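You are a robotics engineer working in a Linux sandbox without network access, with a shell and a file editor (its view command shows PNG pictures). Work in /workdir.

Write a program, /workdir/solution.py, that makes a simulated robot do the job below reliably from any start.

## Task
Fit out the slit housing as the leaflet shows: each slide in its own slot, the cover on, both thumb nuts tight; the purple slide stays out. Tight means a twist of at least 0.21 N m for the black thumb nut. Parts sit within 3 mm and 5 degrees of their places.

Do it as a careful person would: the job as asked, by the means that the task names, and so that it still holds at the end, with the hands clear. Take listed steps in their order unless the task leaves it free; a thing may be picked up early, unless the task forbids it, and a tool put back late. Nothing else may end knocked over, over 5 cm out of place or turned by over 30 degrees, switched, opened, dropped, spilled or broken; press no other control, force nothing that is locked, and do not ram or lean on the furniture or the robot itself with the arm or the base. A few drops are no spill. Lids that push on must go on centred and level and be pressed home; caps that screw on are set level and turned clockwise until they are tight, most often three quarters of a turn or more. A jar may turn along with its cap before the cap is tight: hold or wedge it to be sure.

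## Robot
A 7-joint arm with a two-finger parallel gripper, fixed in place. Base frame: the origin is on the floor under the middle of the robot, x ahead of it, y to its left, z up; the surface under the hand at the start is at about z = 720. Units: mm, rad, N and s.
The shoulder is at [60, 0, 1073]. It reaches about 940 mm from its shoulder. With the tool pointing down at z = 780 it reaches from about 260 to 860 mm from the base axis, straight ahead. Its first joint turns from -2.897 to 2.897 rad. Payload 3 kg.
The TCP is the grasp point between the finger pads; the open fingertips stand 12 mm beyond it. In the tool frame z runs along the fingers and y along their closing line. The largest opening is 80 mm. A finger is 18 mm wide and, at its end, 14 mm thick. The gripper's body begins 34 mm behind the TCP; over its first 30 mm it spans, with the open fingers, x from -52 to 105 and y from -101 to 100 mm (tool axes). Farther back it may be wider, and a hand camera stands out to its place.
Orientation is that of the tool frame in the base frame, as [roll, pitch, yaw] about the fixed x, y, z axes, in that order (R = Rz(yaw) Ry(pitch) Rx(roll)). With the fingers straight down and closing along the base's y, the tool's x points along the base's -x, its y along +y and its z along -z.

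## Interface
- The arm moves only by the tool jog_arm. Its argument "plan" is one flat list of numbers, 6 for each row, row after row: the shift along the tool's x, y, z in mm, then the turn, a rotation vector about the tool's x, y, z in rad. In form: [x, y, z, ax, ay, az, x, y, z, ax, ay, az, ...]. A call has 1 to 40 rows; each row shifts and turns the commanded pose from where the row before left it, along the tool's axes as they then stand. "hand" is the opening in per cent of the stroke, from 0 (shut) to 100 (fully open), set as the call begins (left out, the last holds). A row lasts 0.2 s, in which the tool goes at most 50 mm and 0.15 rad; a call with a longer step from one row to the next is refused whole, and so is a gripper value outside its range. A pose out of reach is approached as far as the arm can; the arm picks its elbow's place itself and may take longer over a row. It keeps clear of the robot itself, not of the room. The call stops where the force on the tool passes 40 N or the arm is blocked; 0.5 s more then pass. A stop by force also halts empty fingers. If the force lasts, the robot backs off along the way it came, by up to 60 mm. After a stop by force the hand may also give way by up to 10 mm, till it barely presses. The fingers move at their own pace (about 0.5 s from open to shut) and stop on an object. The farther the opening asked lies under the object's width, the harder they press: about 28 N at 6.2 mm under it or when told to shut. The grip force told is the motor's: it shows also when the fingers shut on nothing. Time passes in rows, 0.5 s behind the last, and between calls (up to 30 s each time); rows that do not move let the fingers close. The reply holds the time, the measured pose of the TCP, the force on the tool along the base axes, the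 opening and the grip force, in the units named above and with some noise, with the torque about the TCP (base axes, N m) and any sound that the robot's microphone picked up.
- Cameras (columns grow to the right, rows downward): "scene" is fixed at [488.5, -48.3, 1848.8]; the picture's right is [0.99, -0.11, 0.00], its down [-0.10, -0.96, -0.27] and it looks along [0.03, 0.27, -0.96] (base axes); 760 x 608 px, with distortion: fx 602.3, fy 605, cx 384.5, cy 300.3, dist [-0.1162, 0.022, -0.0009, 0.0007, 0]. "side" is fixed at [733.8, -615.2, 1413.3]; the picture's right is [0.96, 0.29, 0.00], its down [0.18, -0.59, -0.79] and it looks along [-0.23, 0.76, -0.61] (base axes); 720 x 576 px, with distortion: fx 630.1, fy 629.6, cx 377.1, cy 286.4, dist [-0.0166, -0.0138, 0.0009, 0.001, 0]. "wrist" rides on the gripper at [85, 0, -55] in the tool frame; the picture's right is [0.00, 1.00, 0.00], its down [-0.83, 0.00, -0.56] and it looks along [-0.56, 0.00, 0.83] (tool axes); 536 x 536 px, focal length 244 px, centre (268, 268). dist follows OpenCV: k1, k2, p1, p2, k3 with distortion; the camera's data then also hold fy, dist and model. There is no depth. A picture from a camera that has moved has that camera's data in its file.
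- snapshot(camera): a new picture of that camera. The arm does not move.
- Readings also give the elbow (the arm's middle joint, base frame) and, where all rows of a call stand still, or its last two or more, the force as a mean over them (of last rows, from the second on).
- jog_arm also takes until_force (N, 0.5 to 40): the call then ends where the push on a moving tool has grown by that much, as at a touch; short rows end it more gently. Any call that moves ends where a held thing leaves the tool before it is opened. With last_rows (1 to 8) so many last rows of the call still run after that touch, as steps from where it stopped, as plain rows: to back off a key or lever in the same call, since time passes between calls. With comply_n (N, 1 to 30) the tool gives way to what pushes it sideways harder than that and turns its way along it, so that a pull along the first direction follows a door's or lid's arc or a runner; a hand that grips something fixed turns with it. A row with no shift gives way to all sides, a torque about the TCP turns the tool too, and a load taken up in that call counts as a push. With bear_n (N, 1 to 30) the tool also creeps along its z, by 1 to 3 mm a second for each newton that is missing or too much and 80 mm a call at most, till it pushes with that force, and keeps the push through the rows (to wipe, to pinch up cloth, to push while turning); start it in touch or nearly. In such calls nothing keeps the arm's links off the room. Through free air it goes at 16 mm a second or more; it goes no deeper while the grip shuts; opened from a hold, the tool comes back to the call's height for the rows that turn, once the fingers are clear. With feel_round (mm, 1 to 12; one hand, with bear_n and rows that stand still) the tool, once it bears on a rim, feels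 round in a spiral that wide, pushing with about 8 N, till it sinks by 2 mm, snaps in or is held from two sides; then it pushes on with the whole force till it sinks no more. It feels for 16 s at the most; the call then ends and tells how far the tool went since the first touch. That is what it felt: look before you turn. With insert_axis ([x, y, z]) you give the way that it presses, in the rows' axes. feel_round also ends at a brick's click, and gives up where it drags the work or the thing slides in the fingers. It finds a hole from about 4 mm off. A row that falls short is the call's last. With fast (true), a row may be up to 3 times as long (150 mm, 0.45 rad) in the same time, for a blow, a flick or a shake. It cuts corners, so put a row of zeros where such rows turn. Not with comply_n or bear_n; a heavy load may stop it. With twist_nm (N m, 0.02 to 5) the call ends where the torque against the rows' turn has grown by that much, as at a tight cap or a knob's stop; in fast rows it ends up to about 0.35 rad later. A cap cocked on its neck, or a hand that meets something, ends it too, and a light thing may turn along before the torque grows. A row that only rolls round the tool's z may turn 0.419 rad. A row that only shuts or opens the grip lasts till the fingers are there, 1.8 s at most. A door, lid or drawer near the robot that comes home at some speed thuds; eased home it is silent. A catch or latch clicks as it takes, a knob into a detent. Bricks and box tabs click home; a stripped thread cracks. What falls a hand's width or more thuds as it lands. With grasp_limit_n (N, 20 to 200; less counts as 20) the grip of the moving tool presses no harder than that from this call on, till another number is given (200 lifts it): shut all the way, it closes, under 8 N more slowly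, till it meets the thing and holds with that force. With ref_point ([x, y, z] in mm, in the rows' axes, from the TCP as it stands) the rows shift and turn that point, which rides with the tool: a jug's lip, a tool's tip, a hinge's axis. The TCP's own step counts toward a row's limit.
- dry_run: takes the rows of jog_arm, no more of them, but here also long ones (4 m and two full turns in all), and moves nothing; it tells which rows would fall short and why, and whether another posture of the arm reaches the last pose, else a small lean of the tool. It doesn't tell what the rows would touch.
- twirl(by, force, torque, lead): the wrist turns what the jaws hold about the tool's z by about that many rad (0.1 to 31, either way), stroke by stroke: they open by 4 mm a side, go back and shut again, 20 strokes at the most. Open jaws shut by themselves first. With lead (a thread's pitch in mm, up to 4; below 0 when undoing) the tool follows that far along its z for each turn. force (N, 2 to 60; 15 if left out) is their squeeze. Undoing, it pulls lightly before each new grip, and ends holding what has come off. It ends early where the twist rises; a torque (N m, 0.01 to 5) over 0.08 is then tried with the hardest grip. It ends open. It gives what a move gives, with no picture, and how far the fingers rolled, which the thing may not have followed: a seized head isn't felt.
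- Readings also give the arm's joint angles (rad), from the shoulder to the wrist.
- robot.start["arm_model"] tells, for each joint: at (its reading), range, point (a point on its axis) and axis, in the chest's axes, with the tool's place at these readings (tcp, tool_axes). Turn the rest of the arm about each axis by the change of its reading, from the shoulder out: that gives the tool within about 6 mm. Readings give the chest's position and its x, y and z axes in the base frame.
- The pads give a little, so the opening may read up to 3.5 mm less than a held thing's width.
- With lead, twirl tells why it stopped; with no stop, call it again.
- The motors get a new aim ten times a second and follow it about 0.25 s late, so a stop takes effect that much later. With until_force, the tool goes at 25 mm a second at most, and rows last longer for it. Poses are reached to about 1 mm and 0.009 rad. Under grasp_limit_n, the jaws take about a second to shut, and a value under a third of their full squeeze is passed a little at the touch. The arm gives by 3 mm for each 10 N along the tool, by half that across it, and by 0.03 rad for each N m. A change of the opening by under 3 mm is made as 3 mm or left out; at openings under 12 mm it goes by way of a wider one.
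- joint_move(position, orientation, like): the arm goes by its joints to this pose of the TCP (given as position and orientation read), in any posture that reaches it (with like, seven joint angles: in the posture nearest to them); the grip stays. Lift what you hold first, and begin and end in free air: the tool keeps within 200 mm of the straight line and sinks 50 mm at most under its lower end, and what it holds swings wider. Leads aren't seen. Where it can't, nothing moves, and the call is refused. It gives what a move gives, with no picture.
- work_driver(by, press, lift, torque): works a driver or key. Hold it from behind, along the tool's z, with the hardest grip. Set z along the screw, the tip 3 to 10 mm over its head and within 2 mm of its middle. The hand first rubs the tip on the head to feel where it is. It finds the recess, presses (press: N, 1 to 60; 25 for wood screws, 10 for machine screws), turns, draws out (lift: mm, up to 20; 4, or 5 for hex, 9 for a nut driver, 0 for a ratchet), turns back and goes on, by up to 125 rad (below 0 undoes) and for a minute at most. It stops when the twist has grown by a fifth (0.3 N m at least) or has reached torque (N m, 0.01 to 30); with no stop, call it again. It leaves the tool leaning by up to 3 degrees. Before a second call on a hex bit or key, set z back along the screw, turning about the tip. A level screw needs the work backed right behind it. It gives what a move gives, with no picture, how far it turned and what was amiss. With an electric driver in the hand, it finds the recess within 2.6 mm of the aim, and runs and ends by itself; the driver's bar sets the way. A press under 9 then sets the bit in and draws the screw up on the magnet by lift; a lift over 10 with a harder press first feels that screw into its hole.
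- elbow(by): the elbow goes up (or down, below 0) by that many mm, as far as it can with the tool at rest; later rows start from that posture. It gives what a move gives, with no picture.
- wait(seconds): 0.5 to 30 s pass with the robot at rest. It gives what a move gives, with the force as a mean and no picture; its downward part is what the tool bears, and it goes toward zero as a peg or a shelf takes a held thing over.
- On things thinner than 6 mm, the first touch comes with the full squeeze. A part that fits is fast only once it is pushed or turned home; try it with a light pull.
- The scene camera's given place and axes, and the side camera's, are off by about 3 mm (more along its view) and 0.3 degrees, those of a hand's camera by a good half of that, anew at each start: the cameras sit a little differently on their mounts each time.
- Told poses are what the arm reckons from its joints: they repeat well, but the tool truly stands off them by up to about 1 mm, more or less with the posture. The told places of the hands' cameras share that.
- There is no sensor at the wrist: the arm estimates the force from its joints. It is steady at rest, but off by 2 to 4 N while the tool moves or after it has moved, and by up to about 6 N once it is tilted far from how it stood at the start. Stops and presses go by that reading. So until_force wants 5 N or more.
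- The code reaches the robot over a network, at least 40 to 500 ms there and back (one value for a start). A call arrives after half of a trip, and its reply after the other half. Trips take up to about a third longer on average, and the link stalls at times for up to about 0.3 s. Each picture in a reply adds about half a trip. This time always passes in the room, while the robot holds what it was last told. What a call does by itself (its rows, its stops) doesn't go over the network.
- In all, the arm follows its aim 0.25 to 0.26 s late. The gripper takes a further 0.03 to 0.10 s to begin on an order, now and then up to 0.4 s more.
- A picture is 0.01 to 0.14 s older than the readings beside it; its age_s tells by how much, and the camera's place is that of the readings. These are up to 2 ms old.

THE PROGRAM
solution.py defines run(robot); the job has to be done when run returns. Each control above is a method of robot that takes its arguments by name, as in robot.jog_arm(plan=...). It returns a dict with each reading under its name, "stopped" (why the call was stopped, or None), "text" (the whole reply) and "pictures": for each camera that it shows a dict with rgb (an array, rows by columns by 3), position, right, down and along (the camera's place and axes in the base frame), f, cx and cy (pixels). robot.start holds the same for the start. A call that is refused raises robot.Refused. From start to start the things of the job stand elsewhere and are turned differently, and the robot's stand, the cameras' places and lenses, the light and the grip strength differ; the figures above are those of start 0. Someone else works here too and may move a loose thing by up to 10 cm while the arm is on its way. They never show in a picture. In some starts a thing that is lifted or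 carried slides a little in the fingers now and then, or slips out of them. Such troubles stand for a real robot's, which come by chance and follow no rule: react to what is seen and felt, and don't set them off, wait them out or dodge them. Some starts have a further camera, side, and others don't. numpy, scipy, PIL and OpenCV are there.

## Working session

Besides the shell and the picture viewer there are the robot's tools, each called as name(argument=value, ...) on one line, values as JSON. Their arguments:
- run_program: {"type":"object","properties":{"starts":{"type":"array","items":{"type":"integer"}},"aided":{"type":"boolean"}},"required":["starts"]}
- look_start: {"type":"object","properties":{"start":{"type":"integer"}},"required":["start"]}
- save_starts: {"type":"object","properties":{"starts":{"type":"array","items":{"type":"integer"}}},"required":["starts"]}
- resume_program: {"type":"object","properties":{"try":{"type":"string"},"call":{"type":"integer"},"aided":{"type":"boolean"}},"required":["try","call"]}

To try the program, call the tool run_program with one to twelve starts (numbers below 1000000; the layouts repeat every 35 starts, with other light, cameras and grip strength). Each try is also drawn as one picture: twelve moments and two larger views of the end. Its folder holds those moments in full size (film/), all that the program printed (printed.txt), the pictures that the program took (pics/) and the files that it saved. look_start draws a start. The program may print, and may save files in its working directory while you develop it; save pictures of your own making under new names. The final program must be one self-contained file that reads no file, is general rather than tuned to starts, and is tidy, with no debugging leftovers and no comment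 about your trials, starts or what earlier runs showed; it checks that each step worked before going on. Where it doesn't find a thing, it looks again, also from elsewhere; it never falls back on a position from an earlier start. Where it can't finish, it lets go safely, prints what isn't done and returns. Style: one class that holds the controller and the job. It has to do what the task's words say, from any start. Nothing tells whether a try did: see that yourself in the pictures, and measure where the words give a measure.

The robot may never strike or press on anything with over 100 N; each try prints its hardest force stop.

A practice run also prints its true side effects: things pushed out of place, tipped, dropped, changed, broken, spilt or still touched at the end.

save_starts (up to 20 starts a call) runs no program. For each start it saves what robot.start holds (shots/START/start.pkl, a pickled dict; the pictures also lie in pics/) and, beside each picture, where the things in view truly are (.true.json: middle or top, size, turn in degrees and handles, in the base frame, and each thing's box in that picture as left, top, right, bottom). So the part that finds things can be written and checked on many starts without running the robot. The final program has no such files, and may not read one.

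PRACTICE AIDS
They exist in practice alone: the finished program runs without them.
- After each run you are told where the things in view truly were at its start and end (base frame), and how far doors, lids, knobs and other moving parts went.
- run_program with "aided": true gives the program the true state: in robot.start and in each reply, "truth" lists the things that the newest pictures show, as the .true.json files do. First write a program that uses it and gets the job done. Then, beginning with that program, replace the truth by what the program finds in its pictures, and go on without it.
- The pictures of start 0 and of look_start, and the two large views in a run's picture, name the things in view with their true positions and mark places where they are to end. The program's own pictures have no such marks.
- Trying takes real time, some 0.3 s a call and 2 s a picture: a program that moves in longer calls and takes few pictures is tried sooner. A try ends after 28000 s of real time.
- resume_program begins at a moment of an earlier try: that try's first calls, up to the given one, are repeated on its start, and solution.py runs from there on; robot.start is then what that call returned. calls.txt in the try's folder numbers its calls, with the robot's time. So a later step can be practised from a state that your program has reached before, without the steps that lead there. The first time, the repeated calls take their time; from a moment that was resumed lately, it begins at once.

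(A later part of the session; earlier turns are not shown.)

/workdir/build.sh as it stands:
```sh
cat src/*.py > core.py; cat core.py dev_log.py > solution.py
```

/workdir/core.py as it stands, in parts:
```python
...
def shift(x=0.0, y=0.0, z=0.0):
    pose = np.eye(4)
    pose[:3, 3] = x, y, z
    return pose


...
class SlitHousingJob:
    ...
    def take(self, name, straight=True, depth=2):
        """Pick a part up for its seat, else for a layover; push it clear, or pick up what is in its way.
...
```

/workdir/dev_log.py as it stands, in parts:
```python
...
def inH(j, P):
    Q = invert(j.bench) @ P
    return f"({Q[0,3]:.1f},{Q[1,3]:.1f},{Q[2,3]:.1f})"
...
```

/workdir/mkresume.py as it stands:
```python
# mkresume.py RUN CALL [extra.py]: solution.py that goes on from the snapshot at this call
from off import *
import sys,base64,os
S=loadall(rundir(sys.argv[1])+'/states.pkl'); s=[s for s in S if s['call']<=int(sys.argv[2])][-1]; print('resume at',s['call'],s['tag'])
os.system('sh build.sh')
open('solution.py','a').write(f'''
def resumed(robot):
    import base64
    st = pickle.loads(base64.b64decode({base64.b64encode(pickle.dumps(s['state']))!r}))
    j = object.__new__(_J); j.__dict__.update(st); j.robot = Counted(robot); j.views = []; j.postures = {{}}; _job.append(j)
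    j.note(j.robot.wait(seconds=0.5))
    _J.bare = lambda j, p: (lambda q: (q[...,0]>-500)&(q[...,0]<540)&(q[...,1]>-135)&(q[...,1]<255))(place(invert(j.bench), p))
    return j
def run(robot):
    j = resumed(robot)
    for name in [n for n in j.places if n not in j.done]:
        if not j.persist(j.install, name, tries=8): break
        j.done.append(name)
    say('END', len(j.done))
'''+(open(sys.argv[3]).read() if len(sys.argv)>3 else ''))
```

run_program(starts=[93,94,95,96,97,98,99,100,101,102,103,104])

```text
start 93: the program ran to its end; ended at 1521 s after 626 calls; force stops 0; side effects: none; picture: runs/061_start93/film.png
truly, at the start (base frame, mm): yellow attenuator slide middle [328.0, 652.0, 725.0], turned -159.0 degrees; green nickel filter slide middle [206.0, 603.0, 748.0], turned -62.0 degrees; red divergence slit slide middle [287.0, 361.0, 725.0], turned 149.0 degrees; blue beam mask slide middle [423.0, 223.0, 725.0], turned 55.0 degrees; white scatter slit slide middle [268.0, 407.0, 725.0], turned 148.0 degrees; brass foil cassette middle [334.0, 545.0, 749.0], turned -13.0 degrees; brass foil cassette middle [164.0, 485.0, 749.0], turned 180.0 degrees; slotted cover middle [773.0, 150.0, 737.0], turned 45.0 degrees; black thumb nut middle [554.0, 134.0, 733.0], turned 168.0 degrees; black thumb nut middle [863.0, 112.0, 733.0], turned 177.0 degrees; purple pinhole slide middle [250.0, 520.0, 759.0], turned -45.0 degrees; slide block middle [262.0, 509.0, 736.0], turned -45.0 degrees
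truly, at the end (base frame, mm): yellow attenuator slide middle [443.0, 327.0, 766.0], turned -45.0 degrees; green nickel filter slide middle [461.0, 311.0, 766.0], turned 135.0 degrees; red divergence slit slide middle [478.0, 294.0, 766.0], turned 135.0 degrees; blue beam mask slide middle [494.0, 276.0, 766.0], turned 135.0 degrees; white scatter slit slide middle [511.0, 260.0, 766.0], turned 135.0 degrees; brass foil cassette middle [535.0, 236.0, 766.0], turned 135.0 degrees; brass foil cassette middle [421.0, 351.0, 766.0], turned 135.0 degrees; slotted cover middle [477.0, 294.0, 773.0], turned 135.0 degrees; black thumb nut middle [387.0, 384.0, 789.0], turned -60.0 degrees; black thumb nut middle [568.0, 203.0, 789.0], turned 150.0 degrees; leaflet middle [609.0, 409.0, 853.0], turned -41.0 degrees; purple pinhole slide middle [250.0, 520.0, 759.0], turned -45.0 degrees; slide block middle [262.0, 509.0, 736.0], turned -45.0 degrees; cover rest middle [774.0, 150.0, 727.0], turned -45.0 degrees
The slit housing is fitted out.

start 94: the program ran to its end; ended at 1502 s after 667 calls; force stops 0; side effects: none; picture: runs/061_start94/film.png
truly, at the start (base frame, mm): yellow attenuator slide middle [693.0, 311.0, 730.0], turned -137.0 degrees; green nickel filter slide middle [279.0, 525.0, 725.0], turned 71.0 degrees; red divergence slit slide middle [551.0, 567.0, 725.0], turned 95.0 degrees; blue beam mask slide middle [594.0, 405.0, 727.0], turned -135.0 degrees; white scatter slit slide middle [377.0, 408.0, 725.0], turned 106.0 degrees; brass foil cassette middle [323.0, 627.0, 749.0], turned -8.0 degrees; brass foil cassette middle [460.0, 335.0, 749.0], turned 46.0 degrees; slotted cover middle [915.0, 116.0, 737.0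], turned 29.0 degrees; black thumb nut middle [702.0, 133.0, 733.0], turned 128.0 degrees; black thumb nut middle [594.0, 218.0, 733.0], turned 96.0 degrees; purple pinhole slide middle [392.0, 521.0, 759.0], turned -45.0 degrees; slide block middle [403.0, 509.0, 736.0], turned -45.0 degrees
truly, at the end (base frame, mm): yellow attenuator slide middle [585.0, 328.0, 766.0], turned 135.0 degrees; green nickel filter slide middle [602.0, 310.0, 766.0], turned -45.0 degrees; red divergence slit slide middle [619.0, 294.0, 766.0], turned 136.0 degrees; blue beam mask slide middle [636.0, 277.0, 766.0], turned 135.0 degrees; white scatter slit slide middle [653.0, 260.0, 766.0], turned 135.0 degrees; brass foil cassette middle [561.0, 351.0, 766.0], turned -45.0 degrees; brass foil cassette middle [676.0, 236.0, 766.0], turned 135.0 degrees; slotted cover middle [619.0, 294.0, 773.0], turned 135.0 degrees; black thumb nut middle [709.0, 203.0, 789.0], turned 139.0 degrees; black thumb nut middle [528.0, 384.0, 789.0], turned 87.0 degrees; leaflet middle [777.0, 409.0, 853.0], turned -45.0 degrees; purple pinhole slide middle [392.0, 521.0, 759.0], turned -45.0 degrees; slide block middle [403.0, 509.0, 736.0], turned -45.0 degrees; cover rest middle [914.0, 117.0, 727.0], turned -61.0 degrees
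Setback: the blue slipped out of the fingers.
The slit housing is fitted out.

start 95: the program ran to its end; ended at 1664 s after 837 calls; force stops 0; side effects: none; picture: runs/061_start95/film.png
truly, at the start (base frame, mm): yellow attenuator slide middle [233.0, 410.0, 725.0], turned -127.0 degrees; green nickel filter slide middle [454.0, 591.0, 725.0], turned -25.0 degrees; red divergence slit slide middle [366.0, 529.0, 725.0], turned 134.0 degrees; blue beam mask slide middle [343.0, 359.0, 728.0], turned -45.0 degrees; white scatter slit slide middle [145.0, 497.0, 725.0], turned -61.0 degrees; brass foil cassette middle [429.0, 471.0, 749.0], turned 147.0 degrees; brass foil cassette middle [188.0, 454.0, 749.0], turned -14.0 degrees; slotted cover middle [813.0, 85.0, 737.0], turned 58.0 degrees; black thumb nut middle [480.0, 188.0, 733.0], turned 74.0 degrees; black thumb nut middle [585.0, 103.0, 733.0], turned 111.0 degrees; purple pinhole slide middle [286.0, 485.0, 759.0], turned -45.0 degrees; slide block middle [297.0, 474.0, 736.0], turned -45.0 degrees
truly, at the end (base frame, mm): yellow attenuator slide middle [479.0, 293.0, 766.0], turned 135.0 degrees; green nickel filter slide middle [496.0, 275.0, 766.0], turned -45.0 degrees; red divergence slit slide middle [513.0, 258.0, 766.0], turned 135.0 degrees; blue beam mask slide middle [529.0, 241.0, 766.0], turned 135.0 degrees; white scatter slit slide middle [546.0, 224.0, 766.0], turned 135.0 degrees; brass foil cassette middle [570.0, 202.0, 766.0], turned 135.0 degrees; brass foil cassette middle [456.0, 315.0, 766.0], turned 135.0 degrees; slotted cover middle [512.0, 258.0, 773.0], turned 135.0 degrees; black thumb nut middle [422.0, 349.0, 789.0], turned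 -157.0 degrees; black thumb nut middle [603.0, 168.0, 789.0], turned -173.0 degrees; leaflet middle [671.0, 359.0, 853.0], turned -43.0 degrees; purple pinhole slide middle [286.0, 485.0, 759.0], turned -45.0 degrees; slide block middle [297.0, 474.0, 736.0], turned -45.0 degrees; cover rest middle [813.0, 85.0, 727.0], turned -32.0 degrees
Setback: the first cassette slipped out of the fingers.
Setback: the hand met something on its way down to the first cassette.
Setback: the second cassette slipped out of the fingers.
Setback: the fingers missed the first nut.
Setback: the first nut slipped out of the fingers.
The slit housing is fitted out.

start 96: the program ran to its end; ended at 1464 s after 674 calls; force stops 0; side effects: none; picture: runs/061_start96/film.png
truly, at the start (base frame, mm): yellow attenuator slide middle [204.0, 531.0, 725.0], turned 152.0 degrees; green nickel filter slide middle [334.0, 375.0, 725.0], turned -59.0 degrees; red divergence slit slide middle [496.0, 195.0, 725.0], turned 94.0 degrees; blue beam mask slide middle [339.0, 674.0, 725.0], turned -24.0 degrees; white scatter slit slide middle [541.0, 207.0, 727.0], turned 47.0 degrees; brass foil cassette middle [415.0, 612.0, 749.0], turned -158.0 degrees; brass foil cassette middle [283.0, 430.0, 749.0], turned 140.0 degrees; slotted cover middle [796.0, 85.0, 737.0], turned 56.0 degrees; black thumb nut middle [698.0, 133.0, 733.0], turned 164.0 degrees; black thumb nut middle [540.0, 386.0, 733.0], turned 58.0 degrees; purple pinhole slide middle [321.0, 520.0, 759.0], turned -45.0 degrees; slide block middle [332.0, 509.0, 736.0], turned -45.0 degrees; leaflet middle [706.0, 409.0, 853.0], turned -45.0 degrees
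truly, at the end (base frame, mm): yellow attenuator slide middle [514.0, 328.0, 766.0], turned -45.0 degrees; green nickel filter slide middle [531.0, 311.0, 766.0], turned -45.0 degrees; red divergence slit slide middle [548.0, 294.0, 766.0], turned 135.0 degrees; blue beam mask slide middle [565.0, 276.0, 766.0], turned 135.0 degrees; white scatter slit slide middle [582.0, 259.0, 766.0], turned 135.0 degrees; brass foil cassette middle [491.0, 351.0, 766.0], turned 135.0 degrees; brass foil cassette middle [605.0, 236.0, 766.0], turned 135.0 degrees; slotted cover middle [547.0, 293.0, 773.0], turned 135.0 degrees; black thumb nut middle [638.0, 203.0, 789.0], turned -77.0 degrees; black thumb nut middle [457.0, 384.0, 789.0], turned 68.0 degrees; leaflet middle [706.0, 409.0, 853.0], turned -45.0 degrees; purple pinhole slide middle [321.0, 520.0, 759.0], turned -45.0 degrees; slide block middle [332.0, 509.0, 736.0], turned -45.0 degrees; cover rest middle [796.0, 85.0, 727.0], turned -34.0 degrees
Setback: the red slipped out of the fingers.
Setback: the first nut slipped out of the fingers.
The slit housing is fitted out.

start 97: the program ran to its end; ended at 1530 s after 668 calls; force stops 0; side effects: none; picture: runs/061_start97/film.png
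truly, at the start (base frame, mm): yellow attenuator slide middle [401.0, 365.0, 725.0], turned 165.0 degrees; green nickel filter slide middle [273.0, 514.0, 725.0], turned -94.0 degrees; red divergence slit slide middle [414.0, 588.0, 725.0], turned 166.0 degrees; blue beam mask slide middle [535.0, 475.0, 727.0], turned -140.0 degrees; white scatter slit slide middle [593.0, 403.0, 729.0], turned 45.0 degrees; brass foil cassette middle [435.0, 660.0, 749.0], turned 88.0 degrees; brass foil cassette middle [339.0, 691.0, 749.0], turned 113.0 degrees; slotted cover middle [811.0, 189.0, 737.0], turned 50.0 degrees; black thumb nut middle [863.0, 36.0, 733.0], turned -136.0 degrees; black thumb nut middle [557.0, 256.0, 733.0], turned 91.0 degrees
truly, at the end (base frame, mm): yellow attenuator slide middle [514.0, 399.0, 766.0], turned -45.0 degrees; green nickel filter slide middle [531.0, 382.0, 766.0], turned 135.0 degrees; red divergence slit slide middle [548.0, 364.0, 766.0], turned 135.0 degrees; blue beam mask slide middle [565.0, 347.0, 766.0], turned 135.0 degrees; white scatter slit slide middle [582.0, 331.0, 766.0], turned -45.0 degrees; brass foil cassette middle [606.0, 307.0, 766.0], turned -45.0 degrees; brass foil cassette middle [491.0, 422.0, 766.0], turned -45.0 degrees; slotted cover middle [548.0, 365.0, 773.0], turned 135.0 degrees; black thumb nut middle [638.0, 274.0, 789.0], turned -119.0 degrees; black thumb nut middle [457.0, 455.0, 789.0], turned 36.0 degrees; leaflet middle [706.0, 480.0, 853.0], turned -45.0 degrees; purple pinhole slide middle [321.0, 591.0, 759.0], turned -45.0 degrees; slide block middle [332.0, 580.0, 736.0], turned -45.0 degrees; cover rest middle [811.0, 188.0, 727.0], turned -40.0 degrees
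The slit housing is fitted out.

start 98: the program ran to its end; ended at 1404 s after 640 calls; force stops 0; side effects: none; picture: runs/061_start98/film.png
truly, at the start (base frame, mm): yellow attenuator slide middle [468.0, 708.0, 725.0], turned -49.0 degrees; green nickel filter slide middle [337.0, 758.0, 725.0], turned 40.0 degrees; red divergence slit slide middle [149.0, 553.0, 725.0], turned 103.0 degrees; blue beam mask slide middle [398.0, 627.0, 725.0], turned -139.0 degrees; white scatter slit slide middle [372.0, 298.0, 725.0], turned 11.0 degrees; brass foil cassette middle [362.0, 388.0, 749.0], turned -130.0 degrees; brass foil cassette middle [292.0, 409.0, 749.0], turned 155.0 degrees; slotted cover middle [795.0, 200.0, 737.0], turned 44.0 degrees; black thumb nut middle [632.0, 208.0, 733.0], turned -57.0 degrees; black thumb nut middle [559.0, 198.0, 733.0], turned 86.0 degrees; purple pinhole slide middle [250.0, 591.0, 759.0], turned -45.0 degrees; slide block middle [262.0, 580.0, 736.0], turned -45.0 degrees
truly, at the end (base frame, mm): yellow attenuator slide middle [444.0, 398.0, 766.0], turned -45.0 degrees; green nickel filter slide middle [461.0, 381.0, 766.0], turned 135.0 degrees; red divergence slit slide middle [478.0, 364.0, 766.0], turned 135.0 degrees; blue beam mask slide middle [494.0, 347.0, 766.0], turned 135.0 degrees; white scatter slit slide middle [512.0, 330.0, 766.0], turned 135.0 degrees; brass foil cassette middle [535.0, 307.0, 766.0], turned 135.0 degrees; brass foil cassette middle [420.0, 422.0, 766.0], turned -45.0 degrees; slotted cover middle [477.0, 365.0, 773.0], turned 135.0 degrees; black thumb nut middle [568.0, 274.0, 789.0], turned 108.0 degrees; black thumb nut middle [387.0,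 455.0, 789.0], turned -159.0 degrees; leaflet middle [648.0, 449.0, 853.0], turned -43.0 degrees; purple pinhole slide middle [250.0, 591.0, 759.0], turned -45.0 degrees; slide block middle [262.0, 580.0, 736.0], turned -45.0 degrees
The slit housing is fitted out.

start 99: the program ran to its end; ended at 1464 s after 720 calls; force stops 0; side effects: none; picture: runs/061_start99/film.png
truly, at the start (base frame, mm): yellow attenuator slide middle [352.0, 259.0, 725.0], turned -116.0 degrees; green nickel filter slide middle [285.0, 355.0, 725.0], turned 93.0 degrees; red divergence slit slide middle [97.0, 533.0, 725.0], turned -20.0 degrees; blue beam mask slide middle [376.0, 684.0, 725.0], turned -68.0 degrees; white scatter slit slide middle [218.0, 703.0, 725.0], turned -123.0 degrees; brass foil cassette middle [306.0, 721.0, 749.0], turned 15.0 degrees; brass foil cassette middle [350.0, 520.0, 749.0], turned -110.0 degrees; slotted cover middle [753.0, 113.0, 737.0], turned 27.0 degrees; black thumb nut middle [481.0, 205.0, 733.0], turned -127.0 degrees; black thumb nut middle [495.0, 137.0, 733.0], turned -105.0 degrees; purple pinhole slide middle [215.0, 556.0, 759.0], turned -45.0 degrees; slide block middle [226.0, 545.0, 736.0], turned -45.0 degrees; leaflet middle [603.0, 412.0, 853.0], turned -48.0 degrees
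truly, at the end (base frame, mm): yellow attenuator slide middle [408.0, 363.0, 766.0], turned 135.0 degrees; green nickel filter slide middle [425.0, 345.0, 766.0], turned 135.0 degrees; red divergence slit slide middle [442.0, 328.0, 766.0], turned 135.0 degrees; blue beam mask slide middle [459.0, 312.0, 766.0], turned -45.0 degrees; white scatter slit slide middle [475.0, 295.0, 766.0], turned 135.0 degrees; brass foil cassette middle [384.0, 386.0, 766.0], turned -45.0 degrees; brass foil cassette middle [499.0, 271.0, 766.0], turned 135.0 degrees; slotted cover middle [441.0, 329.0, 773.0], turned 135.0 degrees; black thumb nut middle [351.0, 419.0, 789.0], turned -82.0 degrees; black thumb nut middle [532.0, 238.0, 789.0], turned -13.0 degrees; leaflet middle [603.0, 412.0, 853.0], turned -48.0 degrees; purple pinhole slide middle [215.0, 556.0, 759.0], turned -45.0 degrees; slide block middle [226.0, 545.0, 736.0], turned -45.0 degrees
Setback: the blue slipped out of the fingers.
Setback: the blue slipped out of the fingers.
The slit housing is fitted out.

start 100: the program ran to its end; ended at 1518 s after 726 calls; force stops 0; side effects: none; picture: runs/061_start100/film.png
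truly, at the start (base frame, mm): yellow attenuator slide middle [428.0, -582.0, 727.0], turned 143.0 degrees; green nickel filter slide middle [628.0, -415.0, 725.0], turned 108.0 degrees; red divergence slit slide middle [358.0, -389.0, 725.0], turned 23.0 degrees; blue beam mask slide middle [549.0, -241.0, 725.0], turned -132.0 degrees; white scatter slit slide middle [733.0, -519.0, 725.0], turned 18.0 degrees; brass foil cassette middle [468.0, -317.0, 749.0], turned 94.0 degrees; brass foil cassette middle [679.0, -210.0, 749.0], turned -72.0 degrees; slotted cover middle [149.0, -812.0, 737.0], turned -38.0 degrees; black thumb nut middle [203.0, -573.0, 733.0], turned 24.0 degrees; black thumb nut middle [269.0, -701.0, 733.0], turned 52.0 degrees; purple pinhole slide middle [591.0, -321.0, 759.0], turned -135.0 degrees; slide block middle [580.0, -332.0, 736.0], turned -135.0 degrees; leaflet middle [480.0, -706.0, 853.0], turned -135.0 degrees
truly, at the end (base frame, mm): yellow attenuator slide middle [398.0, -514.0, 766.0], turned -135.0 degrees; green nickel filter slide middle [381.0, -531.0, 766.0], turned 45.0 degrees; red divergence slit slide middle [364.0, -548.0, 766.0], turned 45.0 degrees; blue beam mask slide middle [347.0, -565.0, 766.0], turned 45.0 degrees; white scatter slit slide middle [331.0, -582.0, 766.0], turned 45.0 degrees; brass foil cassette middle [307.0, -606.0, 766.0], turned 45.0 degrees; brass foil cassette middle [422.0, -491.0, 766.0], turned -135.0 degrees; slotted cover middle [364.0, -548.0, 773.0], turned 45.0 degrees; black thumb nut middle [455.0, -457.0, 789.0], turned 11.0 degrees; black thumb nut middle [274.0, -639.0, 789.0], turned -171.0 degrees; leaflet middle [480.0, -706.0, 853.0], turned -135.0 degrees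; purple pinhole slide middle [591.0, -321.0, 759.0], turned -135.0 degrees; slide block middle [580.0, -332.0, 736.0], turned -135.0 degrees; cover rest middle [149.0, -812.0, 727.0], turned -128.0 degrees
Setback: the white slipped out of the fingers.
The slit housing is fitted out.

start 101: the program ran to its end; ended at 1690 s after 660 calls; force stops 0; side effects: none; picture: runs/061_start101/film.png
truly, at the start (base frame, mm): yellow attenuator slide middle [235.0, 702.0, 725.0], turned 62.0 degrees; green nickel filter slide middle [334.0, 623.0, 725.0], turned -73.0 degrees; red divergence slit slide middle [93.0, 517.0, 725.0], turned -40.0 degrees; blue beam mask slide middle [77.0, 467.0, 725.0], turned 159.0 degrees; white scatter slit slide middle [291.0, 505.0, 725.0], turned 67.0 degrees; brass foil cassette middle [261.0, 564.0, 749.0], turned 46.0 degrees; brass foil cassette middle [107.0, 665.0, 749.0], turned 129.0 degrees; slotted cover middle [700.0, 145.0, 737.0], turned 45.0 degrees; black thumb nut middle [538.0, 157.0, 733.0], turned -126.0 degrees; black thumb nut middle [380.0, 219.0, 733.0], turned 112.0 degrees; purple pinhole slide middle [180.0, 520.0, 759.0], turned -45.0 degrees; slide block middle [191.0, 509.0, 736.0], turned -45.0 degrees
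truly, at the end (base frame, mm): yellow attenuator slide middle [373.0, 328.0, 766.0], turned 135.0 degrees; green nickel filter slide middle [390.0, 311.0, 766.0], turned 135.0 degrees; red divergence slit slide middle [407.0, 294.0, 766.0], turned 135.0 degrees; blue beam mask slide middle [424.0, 277.0, 766.0], turned 135.0 degrees; white scatter slit slide middle [440.0, 259.0, 766.0], turned -45.0 degrees; brass foil cassette middle [464.0, 236.0, 766.0], turned 135.0 degrees; brass foil cassette middle [349.0, 351.0, 766.0], turned -45.0 degrees; slotted cover middle [406.0, 294.0, 773.0], turned 135.0 degrees; black thumb nut middle [497.0, 203.0, 789.0], turned -42.0 degrees; black thumb nut middle [316.0, 384.0, 789.0], turned 63.0 degrees; leaflet middle [557.0, 412.0, 853.0], turned -46.0 degrees; purple pinhole slide middle [181.0, 522.0, 759.0], turned -46.0 degrees; slide block middle [192.0, 510.0, 736.0], turned -46.0 degrees; cover rest middle [701.0, 145.0, 727.0], turned -45.0 degrees
The slit housing is fitted out.

start 102: the program ran to its end; ended at 1482 s after 649 calls; force stops 0; side effects: none; picture: runs/061_start102/film.png
truly, at the start (base frame, mm): yellow attenuator slide middle [256.0, 324.0, 726.0], turned -82.0 degrees; green nickel filter slide middle [375.0, 520.0, 725.0], turned 141.0 degrees; red divergence slit slide middle [413.0, 590.0, 725.0], turned -11.0 degrees; blue beam mask slide middle [379.0, 675.0, 725.0], turned -50.0 degrees; white scatter slit slide middle [220.0, 366.0, 725.0], turned 124.0 degrees; brass foil cassette middle [159.0, 422.0, 749.0], turned 112.0 degrees; brass foil cassette middle [392.0, 202.0, 749.0], turned 14.0 degrees; slotted cover middle [725.0, 96.0, 737.0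], turned 41.0 degrees; black thumb nut middle [579.0, 95.0, 733.0], turned -145.0 degrees; black thumb nut middle [481.0, 303.0, 733.0], turned -152.0 degrees; purple pinhole slide middle [215.0, 485.0, 759.0], turned -45.0 degrees; slide block middle [226.0, 474.0, 736.0], turned -45.0 degrees
truly, at the end (base frame, mm): yellow attenuator slide middle [408.0, 292.0, 766.0], turned 135.0 degrees; green nickel filter slide middle [425.0, 275.0, 766.0], turned -45.0 degrees; red divergence slit slide middle [441.0, 258.0, 766.0], turned 135.0 degrees; blue beam mask slide middle [459.0, 241.0, 766.0], turned 135.0 degrees; white scatter slit slide middle [475.0, 224.0, 766.0], turned 135.0 degrees; brass foil cassette middle [385.0, 315.0, 766.0], turned 135.0 degrees; brass foil cassette middle [499.0, 201.0, 766.0], turned -45.0 degrees; slotted cover middle [442.0, 258.0, 773.0], turned -45.0 degrees; black thumb nut middle [532.0, 168.0, 789.0], turned 20.0 degrees; black thumb nut middle [351.0, 349.0, 789.0], turned -162.0 degrees; leaflet middle [600.0, 374.0, 853.0], turned -45.0 degrees; purple pinhole slide middle [215.0, 485.0, 759.0], turned -45.0 degrees; slide block middle [226.0, 474.0, 736.0], turned -45.0 degrees; cover rest middle [725.0, 95.0, 727.0], turned -49.0 degrees
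Setback: the green slipped out of the fingers.
The slit housing is fitted out.

start 103: the program ran to its end; ended at 1803 s after 798 calls; force stops 0; side effects: none; picture: runs/061_start103/film.png
truly, at the start (base frame, mm): yellow attenuator slide middle [418.0, 367.0, 725.0], turned -5.0 degrees; green nickel filter slide middle [252.0, 696.0, 725.0], turned -139.0 degrees; red divergence slit slide middle [304.0, 474.0, 725.0], turned -6.0 degrees; blue beam mask slide middle [225.0, 588.0, 725.0], turned 14.0 degrees; white scatter slit slide middle [373.0, 799.0, 725.0], turned 155.0 degrees; brass foil cassette middle [430.0, 606.0, 749.0], turned -130.0 degrees; brass foil cassette middle [563.0, 693.0, 749.0], turned -73.0 degrees; slotted cover middle [837.0, 133.0, 737.0], turned 44.0 degrees; black thumb nut middle [513.0, 300.0, 733.0], turned 18.0 degrees; black thumb nut middle [606.0, 219.0, 733.0], turned 144.0 degrees
truly, at the end (base frame, mm): yellow attenuator slide middle [514.0, 398.0, 766.0], turned -45.0 degrees; green nickel filter slide middle [531.0, 381.0, 766.0], turned -45.0 degrees; red divergence slit slide middle [548.0, 364.0, 766.0], turned 135.0 degrees; blue beam mask slide middle [565.0, 348.0, 766.0], turned 135.0 degrees; white scatter slit slide middle [582.0, 330.0, 766.0], turned 135.0 degrees; brass foil cassette middle [491.0, 422.0, 766.0], turned -45.0 degrees; brass foil cassette middle [606.0, 307.0, 766.0], turned -45.0 degrees; slotted cover middle [548.0, 363.0, 773.0], turned 135.0 degrees; black thumb nut middle [457.0, 455.0, 789.0], turned 100.0 degrees; black thumb nut middle [638.0, 274.0, 789.0], turned -154.0 degrees; leaflet middle [699.0, 450.0, 853.0], turned -46.0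 degrees; purple pinhole slide middle [321.0, 591.0, 759.0], turned -45.0 degrees; slide block middle [332.0, 580.0, 736.0], turned -45.0 degrees
The slit housing is fitted out.

start 104: the program ran to its end; ended at 1794 s after 797 calls; force stops 0; side effects: none; picture: runs/061_start104/film.png
truly, at the start (base frame, mm): yellow attenuator slide middle [376.0, 563.0, 725.0], turned -28.0 degrees; green nickel filter slide middle [425.0, 415.0, 739.0], turned 105.0 degrees; red divergence slit slide middle [397.0, 221.0, 725.0], turned -153.0 degrees; blue beam mask slide middle [321.0, 309.0, 725.0], turned -164.0 degrees; white scatter slit slide middle [506.0, 174.0, 727.0], turned 45.0 degrees; brass foil cassette middle [444.0, 484.0, 749.0], turned -12.0 degrees; brass foil cassette middle [345.0, 726.0, 749.0], turned 90.0 degrees; slotted cover middle [794.0, 78.0, 737.0], turned 46.0 degrees; black thumb nut middle [836.0, -59.0, 733.0], turned -138.0 degrees; black thumb nut middle [904.0, 28.0, 733.0], turned -68.0 degrees; purple pinhole slide middle [286.0, 485.0, 759.0], turned -45.0 degrees; slide block middle [297.0, 474.0, 736.0], turned -45.0 degrees; leaflet middle [661.0, 332.0, 853.0], turned -42.0 degrees
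truly, at the end (base frame, mm): yellow attenuator slide middle [479.0, 292.0, 766.0], turned 135.0 degrees; green nickel filter slide middle [496.0, 275.0, 766.0], turned -45.0 degrees; red divergence slit slide middle [512.0, 258.0, 766.0], turned 135.0 degrees; blue beam mask slide middle [530.0, 242.0, 766.0], turned 135.0 degrees; white scatter slit slide middle [546.0, 225.0, 766.0], turned 135.0 degrees; brass foil cassette middle [570.0, 201.0, 766.0], turned 135.0 degrees; brass foil cassette middle [455.0, 316.0, 766.0], turned 135.0 degrees; slotted cover middle [512.0, 259.0, 773.0], turned 135.0 degrees; black thumb nut middle [603.0, 168.0, 789.0], turned -11.0 degrees; black thumb nut middle [422.0, 349.0, 789.0], turned 99.0 degrees; leaflet middle [689.0, 315.0, 853.0], turned -41.0 degrees; purple pinhole slide middle [286.0, 485.0, 759.0], turned -45.0 degrees; slide block middle [297.0, 474.0, 736.0], turned -45.0 degrees; cover rest middle [799.0, 74.0, 727.0], turned -47.0 degrees
Setback: the first cassette slipped out of the fingers.
Setback: the yellow slipped out of the fingers.
Setback: the red slipped out of the fingers.
Setback: the hand was caught on its way up.
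Setback: the white slipped out of the fingers.
The slit housing is fitted out.
```

```bash
cd /workdir && export OMP_NUM_THREADS=1 && sed -n '/PICK gree/,/INSERT gree/p' runs/061_start104/dev.txt | cut -c1-110 | head -8; cat > /tmp/x.py <<'E'
def run(robot):
    j = resumed(robot); j.aim = j.pose
    note = j.note
    def logged(r):
        note(r)
        t = robot.snapshot(camera='scene')['truth']
        print(inspect.stack()[2].function, inH(j, j.pose), j.width, r['ft_force'], [(x['name'][:4], inH(j, shift(*x['centre']))) for x in t if x['name'] == 'leaflet' or 'green' in x['name']], file=_f, flush=True)
    j.note = logged
    j.take('green')
E
python3 mkresume.py 057_start69 179 /tmp/x.py
```

```text
[228] PICK gree (-186.9,31.1,27.9) w12 o34 lean21 cost3.5 slant40
[233]  confirm gree 0.53/0.53 moved 0.7 [ 0.  -0.6  0. ]
[238]   lifted 25.9 11.1
[239]   grip 0.41/0.63 (-0.2,0.3,0.7|1.2,1.1,-1.0) 
[239]  layover gree None 1s
[244]   grip 0.49/0.77 (-0.0,0.2,-0.0|-0.2,0.0,0.6) 
[248]  laid down {'gree': ('(-275.3,148.9,34.6)', False)}
[258]  find gree 0.47 (-280.5,145.8,33.0) t116
resume at 179 confirm/reach_down/pick/pick/take
```

resume_program(try="057_start69", call=179, aided=true)

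```text
start 69: the program crashed; ended at 353 s after 14 calls; force stops 0; side effects: none; picture: runs/062_start69/film.png
truly, at the start (base frame, mm): yellow attenuator slide middle [376.0, 563.0, 725.0], turned -28.0 degrees; green nickel filter slide middle [425.0, 415.0, 739.0], turned 105.0 degrees; red divergence slit slide middle [397.0, 221.0, 725.0], turned -153.0 degrees; blue beam mask slide middle [321.0, 309.0, 725.0], turned -164.0 degrees; white scatter slit slide middle [506.0, 174.0, 727.0], turned 45.0 degrees; brass foil cassette middle [444.0, 483.0, 749.0], turned -12.0 degrees; brass foil cassette middle [346.0, 726.0, 749.0], turned 90.0 degrees; slotted cover middle [794.0, 78.0, 737.0], turned 46.0 degrees; black thumb nut middle [836.0, -59.0, 733.0], turned -138.0 degrees; black thumb nut middle [904.0, 28.0, 733.0], turned -68.0 degrees; leaflet middle [661.0, 332.0, 853.0], turned -42.0 degrees; cover rest middle [794.0, 78.0, 727.0], turned -44.0 degrees
truly, at the end (base frame, mm): yellow attenuator slide middle [479.0, 292.0, 766.0], turned 135.0 degrees; green nickel filter slide middle [425.0, 415.0, 739.0], turned 105.0 degrees; red divergence slit slide middle [397.0, 221.0, 725.0], turned -153.0 degrees; blue beam mask slide middle [321.0, 309.0, 725.0], turned -164.0 degrees; white scatter slit slide middle [506.0, 174.0, 727.0], turned 45.0 degrees; brass foil cassette middle [570.0, 201.0, 766.0], turned 135.0 degrees; brass foil cassette middle [455.0, 315.0, 766.0], turned 135.0 degrees; slotted cover middle [794.0, 78.0, 737.0], turned 46.0 degrees; black thumb nut middle [836.0, -59.0, 733.0], turned -138.0 degrees; black thumb nut middle [904.0, 28.0, 733.0], turned -68.0 degrees; slide block middle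 [297.0, 474.0, 736.0], turned -45.0 degrees; purple pinhole slide middle [286.0, 485.0, 759.0], turned -45.0 degrees; leaflet middle [661.0, 332.0, 853.0], turned -42.0 degrees
Traceback (most recent call last):
  File "solution.py", line 2069, in run
    j.take('green')
    ~~~~~~^^^^^^^^^
  File "solution.py", line 1831, in take
    if self.pick(name, grip):
       ~~~~~~~~~^^^^^^^^^^^^
  File "solution.py", line 2027, in pick
    say('PICK', short(n), inH(j, T), f'w{2*g.half[1]:.0f} o{g.opening:.0f} lean{lean_of(T)/DEG:.0f} cost{g.cost:.1f}', f'slant{g.slant/DEG:.0f}'); return _pick(j, n, g)
                                                                                                                                                          ~~~~~^^^^^^^^^
  File "solution.py", line 1559, in pick
    thing, tool = self.things[name], self.reach_down(name, grip)
                                     ~~~~~~~~~~~~~~~^^^^^^^^^^^^
  File "solution.py", line 1535, in reach_down
    if self.confirm(name) > 3:
       ~~~~~~~~~~~~^^^^^^
  File "solution.py", line 1993, in new
    r = old(j, *a, **k); after(j, pre, r, *a, **k); return r
  File "solution.py", line 1506, in confirm
    thing, view = self.things[name], self.snap()
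                                     ~~~~~~~~~^^
  File "solution.py", line 1993, in new
    r = old(j, *a, **k); after(j, pre, r, *a, **k); return r
                         ~~~~~^^^^^^^^^^^^^^^^^^^^
  File "solution.py", line 2000, in on_snap
    with open('states.pkl', 'ab') as f: pickle.dump(_S[-1], f)
                                        ~~~~~~~~~~~^^^^^^^^^^^
AttributeError: Can't get local object 'run.<locals>.logged'
```

```bash
cd /workdir && sh build.sh && wc -l src/*.py core.py && cat mkresume.py && cat /tmp/x.py; cat dev_log.py
```

```text
   254 src/00_head.py
   141 src/10_models.py
   275 src/20_arm.py
   378 src/30_vision.py
   265 src/40_plan.py
   187 src/50_look.py
   304 src/60_hand.py
   140 src/70_job.py
  1944 core.py
  3888 total
# mkresume.py RUN CALL [extra.py]: solution.py that goes on from the snapshot at this call
from off import *
import sys,base64,os
S=loadall(rundir(sys.argv[1])+'/states.pkl'); s=[s for s in S if s['call']<=int(sys.argv[2])][-1]; print('resume at',s['call'],s['tag'])
os.system('sh build.sh')
open('solution.py','a').write(f'''
def resumed(robot):
    import base64
    st = pickle.loads(base64.b64decode({base64.b64encode(pickle.dumps(s['state']))!r}))
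    j = object.__new__(_J); j.__dict__.update(st); j.robot = Counted(robot); j.views = []; j.postures = {{}}; _job.append(j)
    j.note(j.robot.wait(seconds=0.5))
    _J.bare = lambda j, p: (lambda q: (q[...,0]>-500)&(q[...,0]<540)&(q[...,1]>-135)&(q[...,1]<255))(place(invert(j.bench), p))
    return j
def run(robot):
    j = resumed(robot)
    for name in [n for n in j.places if n not in j.done]:
        if not j.persist(j.install, name, tries=8): break
        j.done.append(name)
    say('END', len(j.done))
'''+(open(sys.argv[3]).read() if len(sys.argv)>3 else ''))
def run(robot):
    j = resumed(robot); j.aim = j.pose
    note = j.note
    def logged(r):
        note(r)
        t = robot.snapshot(camera='scene')['truth']
        print(inspect.stack()[2].function, inH(j, j.pose), j.width, r['ft_force'], [(x['name'][:4], inH(j, shift(*x['centre']))) for x in t if x['name'] == 'leaflet' or 'green' in x['name']], file=_f, flush=True)
    j.note = logged
    j.take('green')


# ---- development logging ----
import pickle, time, copy, traceback, inspect
np.set_printoptions(precision=1, suppress=True, linewidth=200)
_f = open('dev.txt', 'w'); _S = []; _J = SlitHousingJob; _calls = [0]; _fits = []
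def say(*a):
    print(f'[{_calls[0]}]', *a, file=_f, flush=True)
def short(n): return n[0] + n.split()[-1][:3] if ' ' in n else n[:4]
def inH(j, P):
    Q = invert(j.bench) @ P
    return f"({Q[0,3]:.1f},{Q[1,3]:.1f},{Q[2,3]:.1f})"
def delta(D):
    r = rotvec(D) / DEG
    return f"({D[0,3]:.1f},{D[1,3]:.1f},{D[2,3]:.1f}|{r[0]:.1f},{r[1]:.1f},{r[2]:.1f})"
class Counted:
    def __init__(s, r): s._r = r
    def __getattr__(s, k):
        v = getattr(s._r, k)
        if k in ('start', 'Refused'): return v
        def call(**kw):
            _calls[0] += 1
            try: r = v(**kw)
            except s._r.Refused as e: say('REFUSED', k, e); raise
            if k == 'twirl': say('  twirl', round(kw['by'], 1), r['fingers rolled'], r['strokes'], r['position'][2], r['width'], r['stopped'])
            elif r.get('stopped'): say('  stop', inspect.stack()[2].function, inspect.stack()[3].function, r['stopped'].replace('stopped in row', 'r').replace('the force on the tool changed by as much as was asked', 'touch').split(';')[0][:60], r['position'][2], r['wrist_torque'][2])
            truthful(r)
            snd = [l for l in r.get('text', '').split('\n') if 'sound' in l or 'heard' in l or 'leant' in l]
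            if snd: say('  SOUND', snd)
            return r
        return call
_job = []; _true = {}
def true_pose(j, r, name, guess):
    c = [t for t in r.get('truth') or [] if name.split()[-1] in t['name'] and 'rest' not in t['name']]
    if not c: return None
    t = min(c, key=lambda t: norm(guess[:3, 3] - t['centre']))
    P = [shift(*t['centre']) @ turn((t['yaw'] + a) * DEG * Z) @ turn(t['tilt'] * DEG * Y) @ turn(b * Z) @ shift(0, 0, -t['size'][2] / 2) for a in (0, 180) for b in (0, np.pi)]
    return min(P, key=lambda p: apart(p, guess)[1])
def truthful(r):
    j = _job[0] if _job else None
    if j and 'truth' in r: _true['r'] = r
def foot_error(j):
    P = true_pose(j, _true.get('r', {}), j.held, j.pose @ j.in_hand)
    return '' if P is None else 'ERR ' + delta(invert(P) @ j.pose @ j.in_hand)
def wrap(name, after):
    old = getattr(_J, name)
    def new(j, *a, **k):
        pre = SimpleNamespace(in_hand=j.in_hand, t=time.process_time(), nfit=len(_fits), things={n: t.pose for n, t in j.things.items()})
        r = old(j, *a, **k); after(j, pre, r, *a, **k); return r
    setattr(_J, name, new)
def state(j):
    return copy.deepcopy({k: v for k, v in j.__dict__.items() if k not in ('robot', 'views', 'postures', 'reply')})
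def on_snap(j, pre, v):
    _S.append(dict(call=_calls[0], tag='/'.join(f.function for f in inspect.stack()[2:8] if f.function != 'new'), state=state(j), truth=_true.get('r', {}).get('truth')))
    v.call = _calls[0]
    with open('states.pkl', 'ab') as f: pickle.dump(_S[-1], f)
def scores(pre): return f"{_fits[pre.nfit]:.2f}/{max(_fits[pre.nfit:]):.2f}" if len(_fits) > pre.nfit else '-'
wrap('snap', on_snap)
wrap('fit', lambda j, pre, r, *a, **k: _fits.append(r[1]))
wrap('find_part', lambda j, pre, r, n, *a: say(' find', short(n), f'{r[1]:.2f}', '' if r[0] is None else inH(j, r[0]) + f' t{np.degrees(np.arccos(r[0][2,2].clip(-1,1))):.0f}'))
wrap('find_level', lambda j, pre, r, n, *a: say(' find', n, f'{r[1]:.2f}', inH(j, r[0]), f'{yaw_of(invert(j.bench) @ r[0]) / DEG:.0f}'))
wrap('find_tilted', lambda j, pre, r, n, *a: say(' tilted', n, f'{r[1]:.2f}', inH(j, r[0])))
wrap('find_leaflet', lambda j, pre, r, *a: say(' leaflet', f'{r[1]:.2f}', inH(j, r[0]), f'{yaw_of(invert(j.bench) @ r[0]) / DEG:.0f}'))
wrap('find_housing', lambda j, pre, r, *a: say(' housing', f'{r[1]:.2f}', delta(j.mount)))
wrap('printed_order', lambda j, pre, r, *a: say(' order', r))
wrap('confirm', lambda j, pre, r, n: say(' confirm', short(n), scores(pre), f'moved {r:.1f}', (j.things[n].pose - pre.things[n])[:3, 3]))
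wrap('check_grip', lambda j, pre, r, v: say('  grip', scores(pre), delta(j.in_hand @ invert(pre.in_hand)), foot_error(j)))
wrap('housing_error', lambda j, pre, r, v: say('  housing', scores(pre), delta(invert(j.bench) @ r @ j.bench)))
wrap('caught', lambda j, pre, r, n, t: say('  caught', r, delta(invert(t) @ j.pose @ j.in_hand)))
wrap('height_over_seat', lambda j, pre, r, n, v: say(' SITS', short(n), f'{_fits[pre.nfit+1]:.2f}/{max(_fits[pre.nfit+1:]):.2f}', None if r is None else round(r, 1)))
wrap('tighten', lambda j, pre, r, *a: say('  tight', r))
wrap('lift', lambda j, pre, r: say('  lifted', j.reply['gripper_force'], j.width))
wrap('resists', lambda j, pre, r, *a: say('  resists', r, j.reply['wrist_torque'][2]))
wrap('shut_in', lambda j, pre, r: say('shut in', r, f'{time.process_time() - pre.t:.0f}s'))
wrap('blocker', lambda j, pre, r, *a: say(' BLOCKER', a[0], r))
wrap('layover', lambda j, pre, r, n, *a: say(' layover', short(n), r and inH(j, r[1][0]), f'{time.process_time() - pre.t:.0f}s'))
wrap('lay_down', lambda j, pre, r, *a: say(' laid down', {short(n): (inH(j, t.pose), t.sure) for n, t in j.things.items() if n in pre.things and norm(t.pose - pre.things[n]).max() > 0}))
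wrap('press', lambda j, pre, r, n: say(' PRESSED', n))
wrap('look_round', lambda j, pre, r, s: say(' looked round', inH(j, shift(*s))))
_pick, _insert, _persist = _J.pick, _J.insert, _J.persist
def pick(j, n, g):
    T = g.at @ g.tool
    say('PICK', short(n), inH(j, T), f'w{2*g.half[1]:.0f} o{g.opening:.0f} lean{lean_of(T)/DEG:.0f} cost{g.cost:.1f}', f'slant{g.slant/DEG:.0f}'); return _pick(j, n, g)
def insert(j, n, p):
    T = p.target @ invert(j.in_hand)
    say('INSERT', short(n), f'lean{lean_of(T)/DEG:.0f} cam{T[2,0]:+.1f} h{p.height:.0f} cost{p.cost:.1f}'); return _insert(j, n, p)
def persist(j, step, *a, **k):
    def logged(*a):
        with open('marks.pkl', 'ab') as f: pickle.dump(dict(call=_calls[0], step=step.__name__, args=a, state=state(j)), f)
        try: return step(*a)
        except (KeyError, IndexError) as e: say("SETBACK BUG", repr(e)); say(traceback.format_exc()); raise
        except (RuntimeError, LookupError, j.robot.Refused) as e: say('SETBACK', e); raise
        except Exception as e: say('SETBACK BUG', repr(e)); say(traceback.format_exc()); raise
    return _persist(j, logged, *a, **k)
_J.pick, _J.insert, _J.persist = pick, insert, persist
def run(robot):
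    j = _J(Counted(robot)); _job.append(j)
    try: j.work()
    except Exception: say(traceback.format_exc()); raise
    finally: say('END', len(j.done), f'cpu {time.process_time():.0f}s clock {j.reply["clock"]:.0f}s')
wrap('sinks', lambda j, pre, r: say('  sinks', r, j.reply.get('the tool went since the first touch'), j.reply['ft_force']))
wrap('shove', lambda j, pre, r, n, p: say('SHOVED', short(n), inH(j, p.at), p.way @ j.bench[:3, :2], f'{p.length:.0f} lean{lean_of(p.at)/DEG:.0f}'))
```

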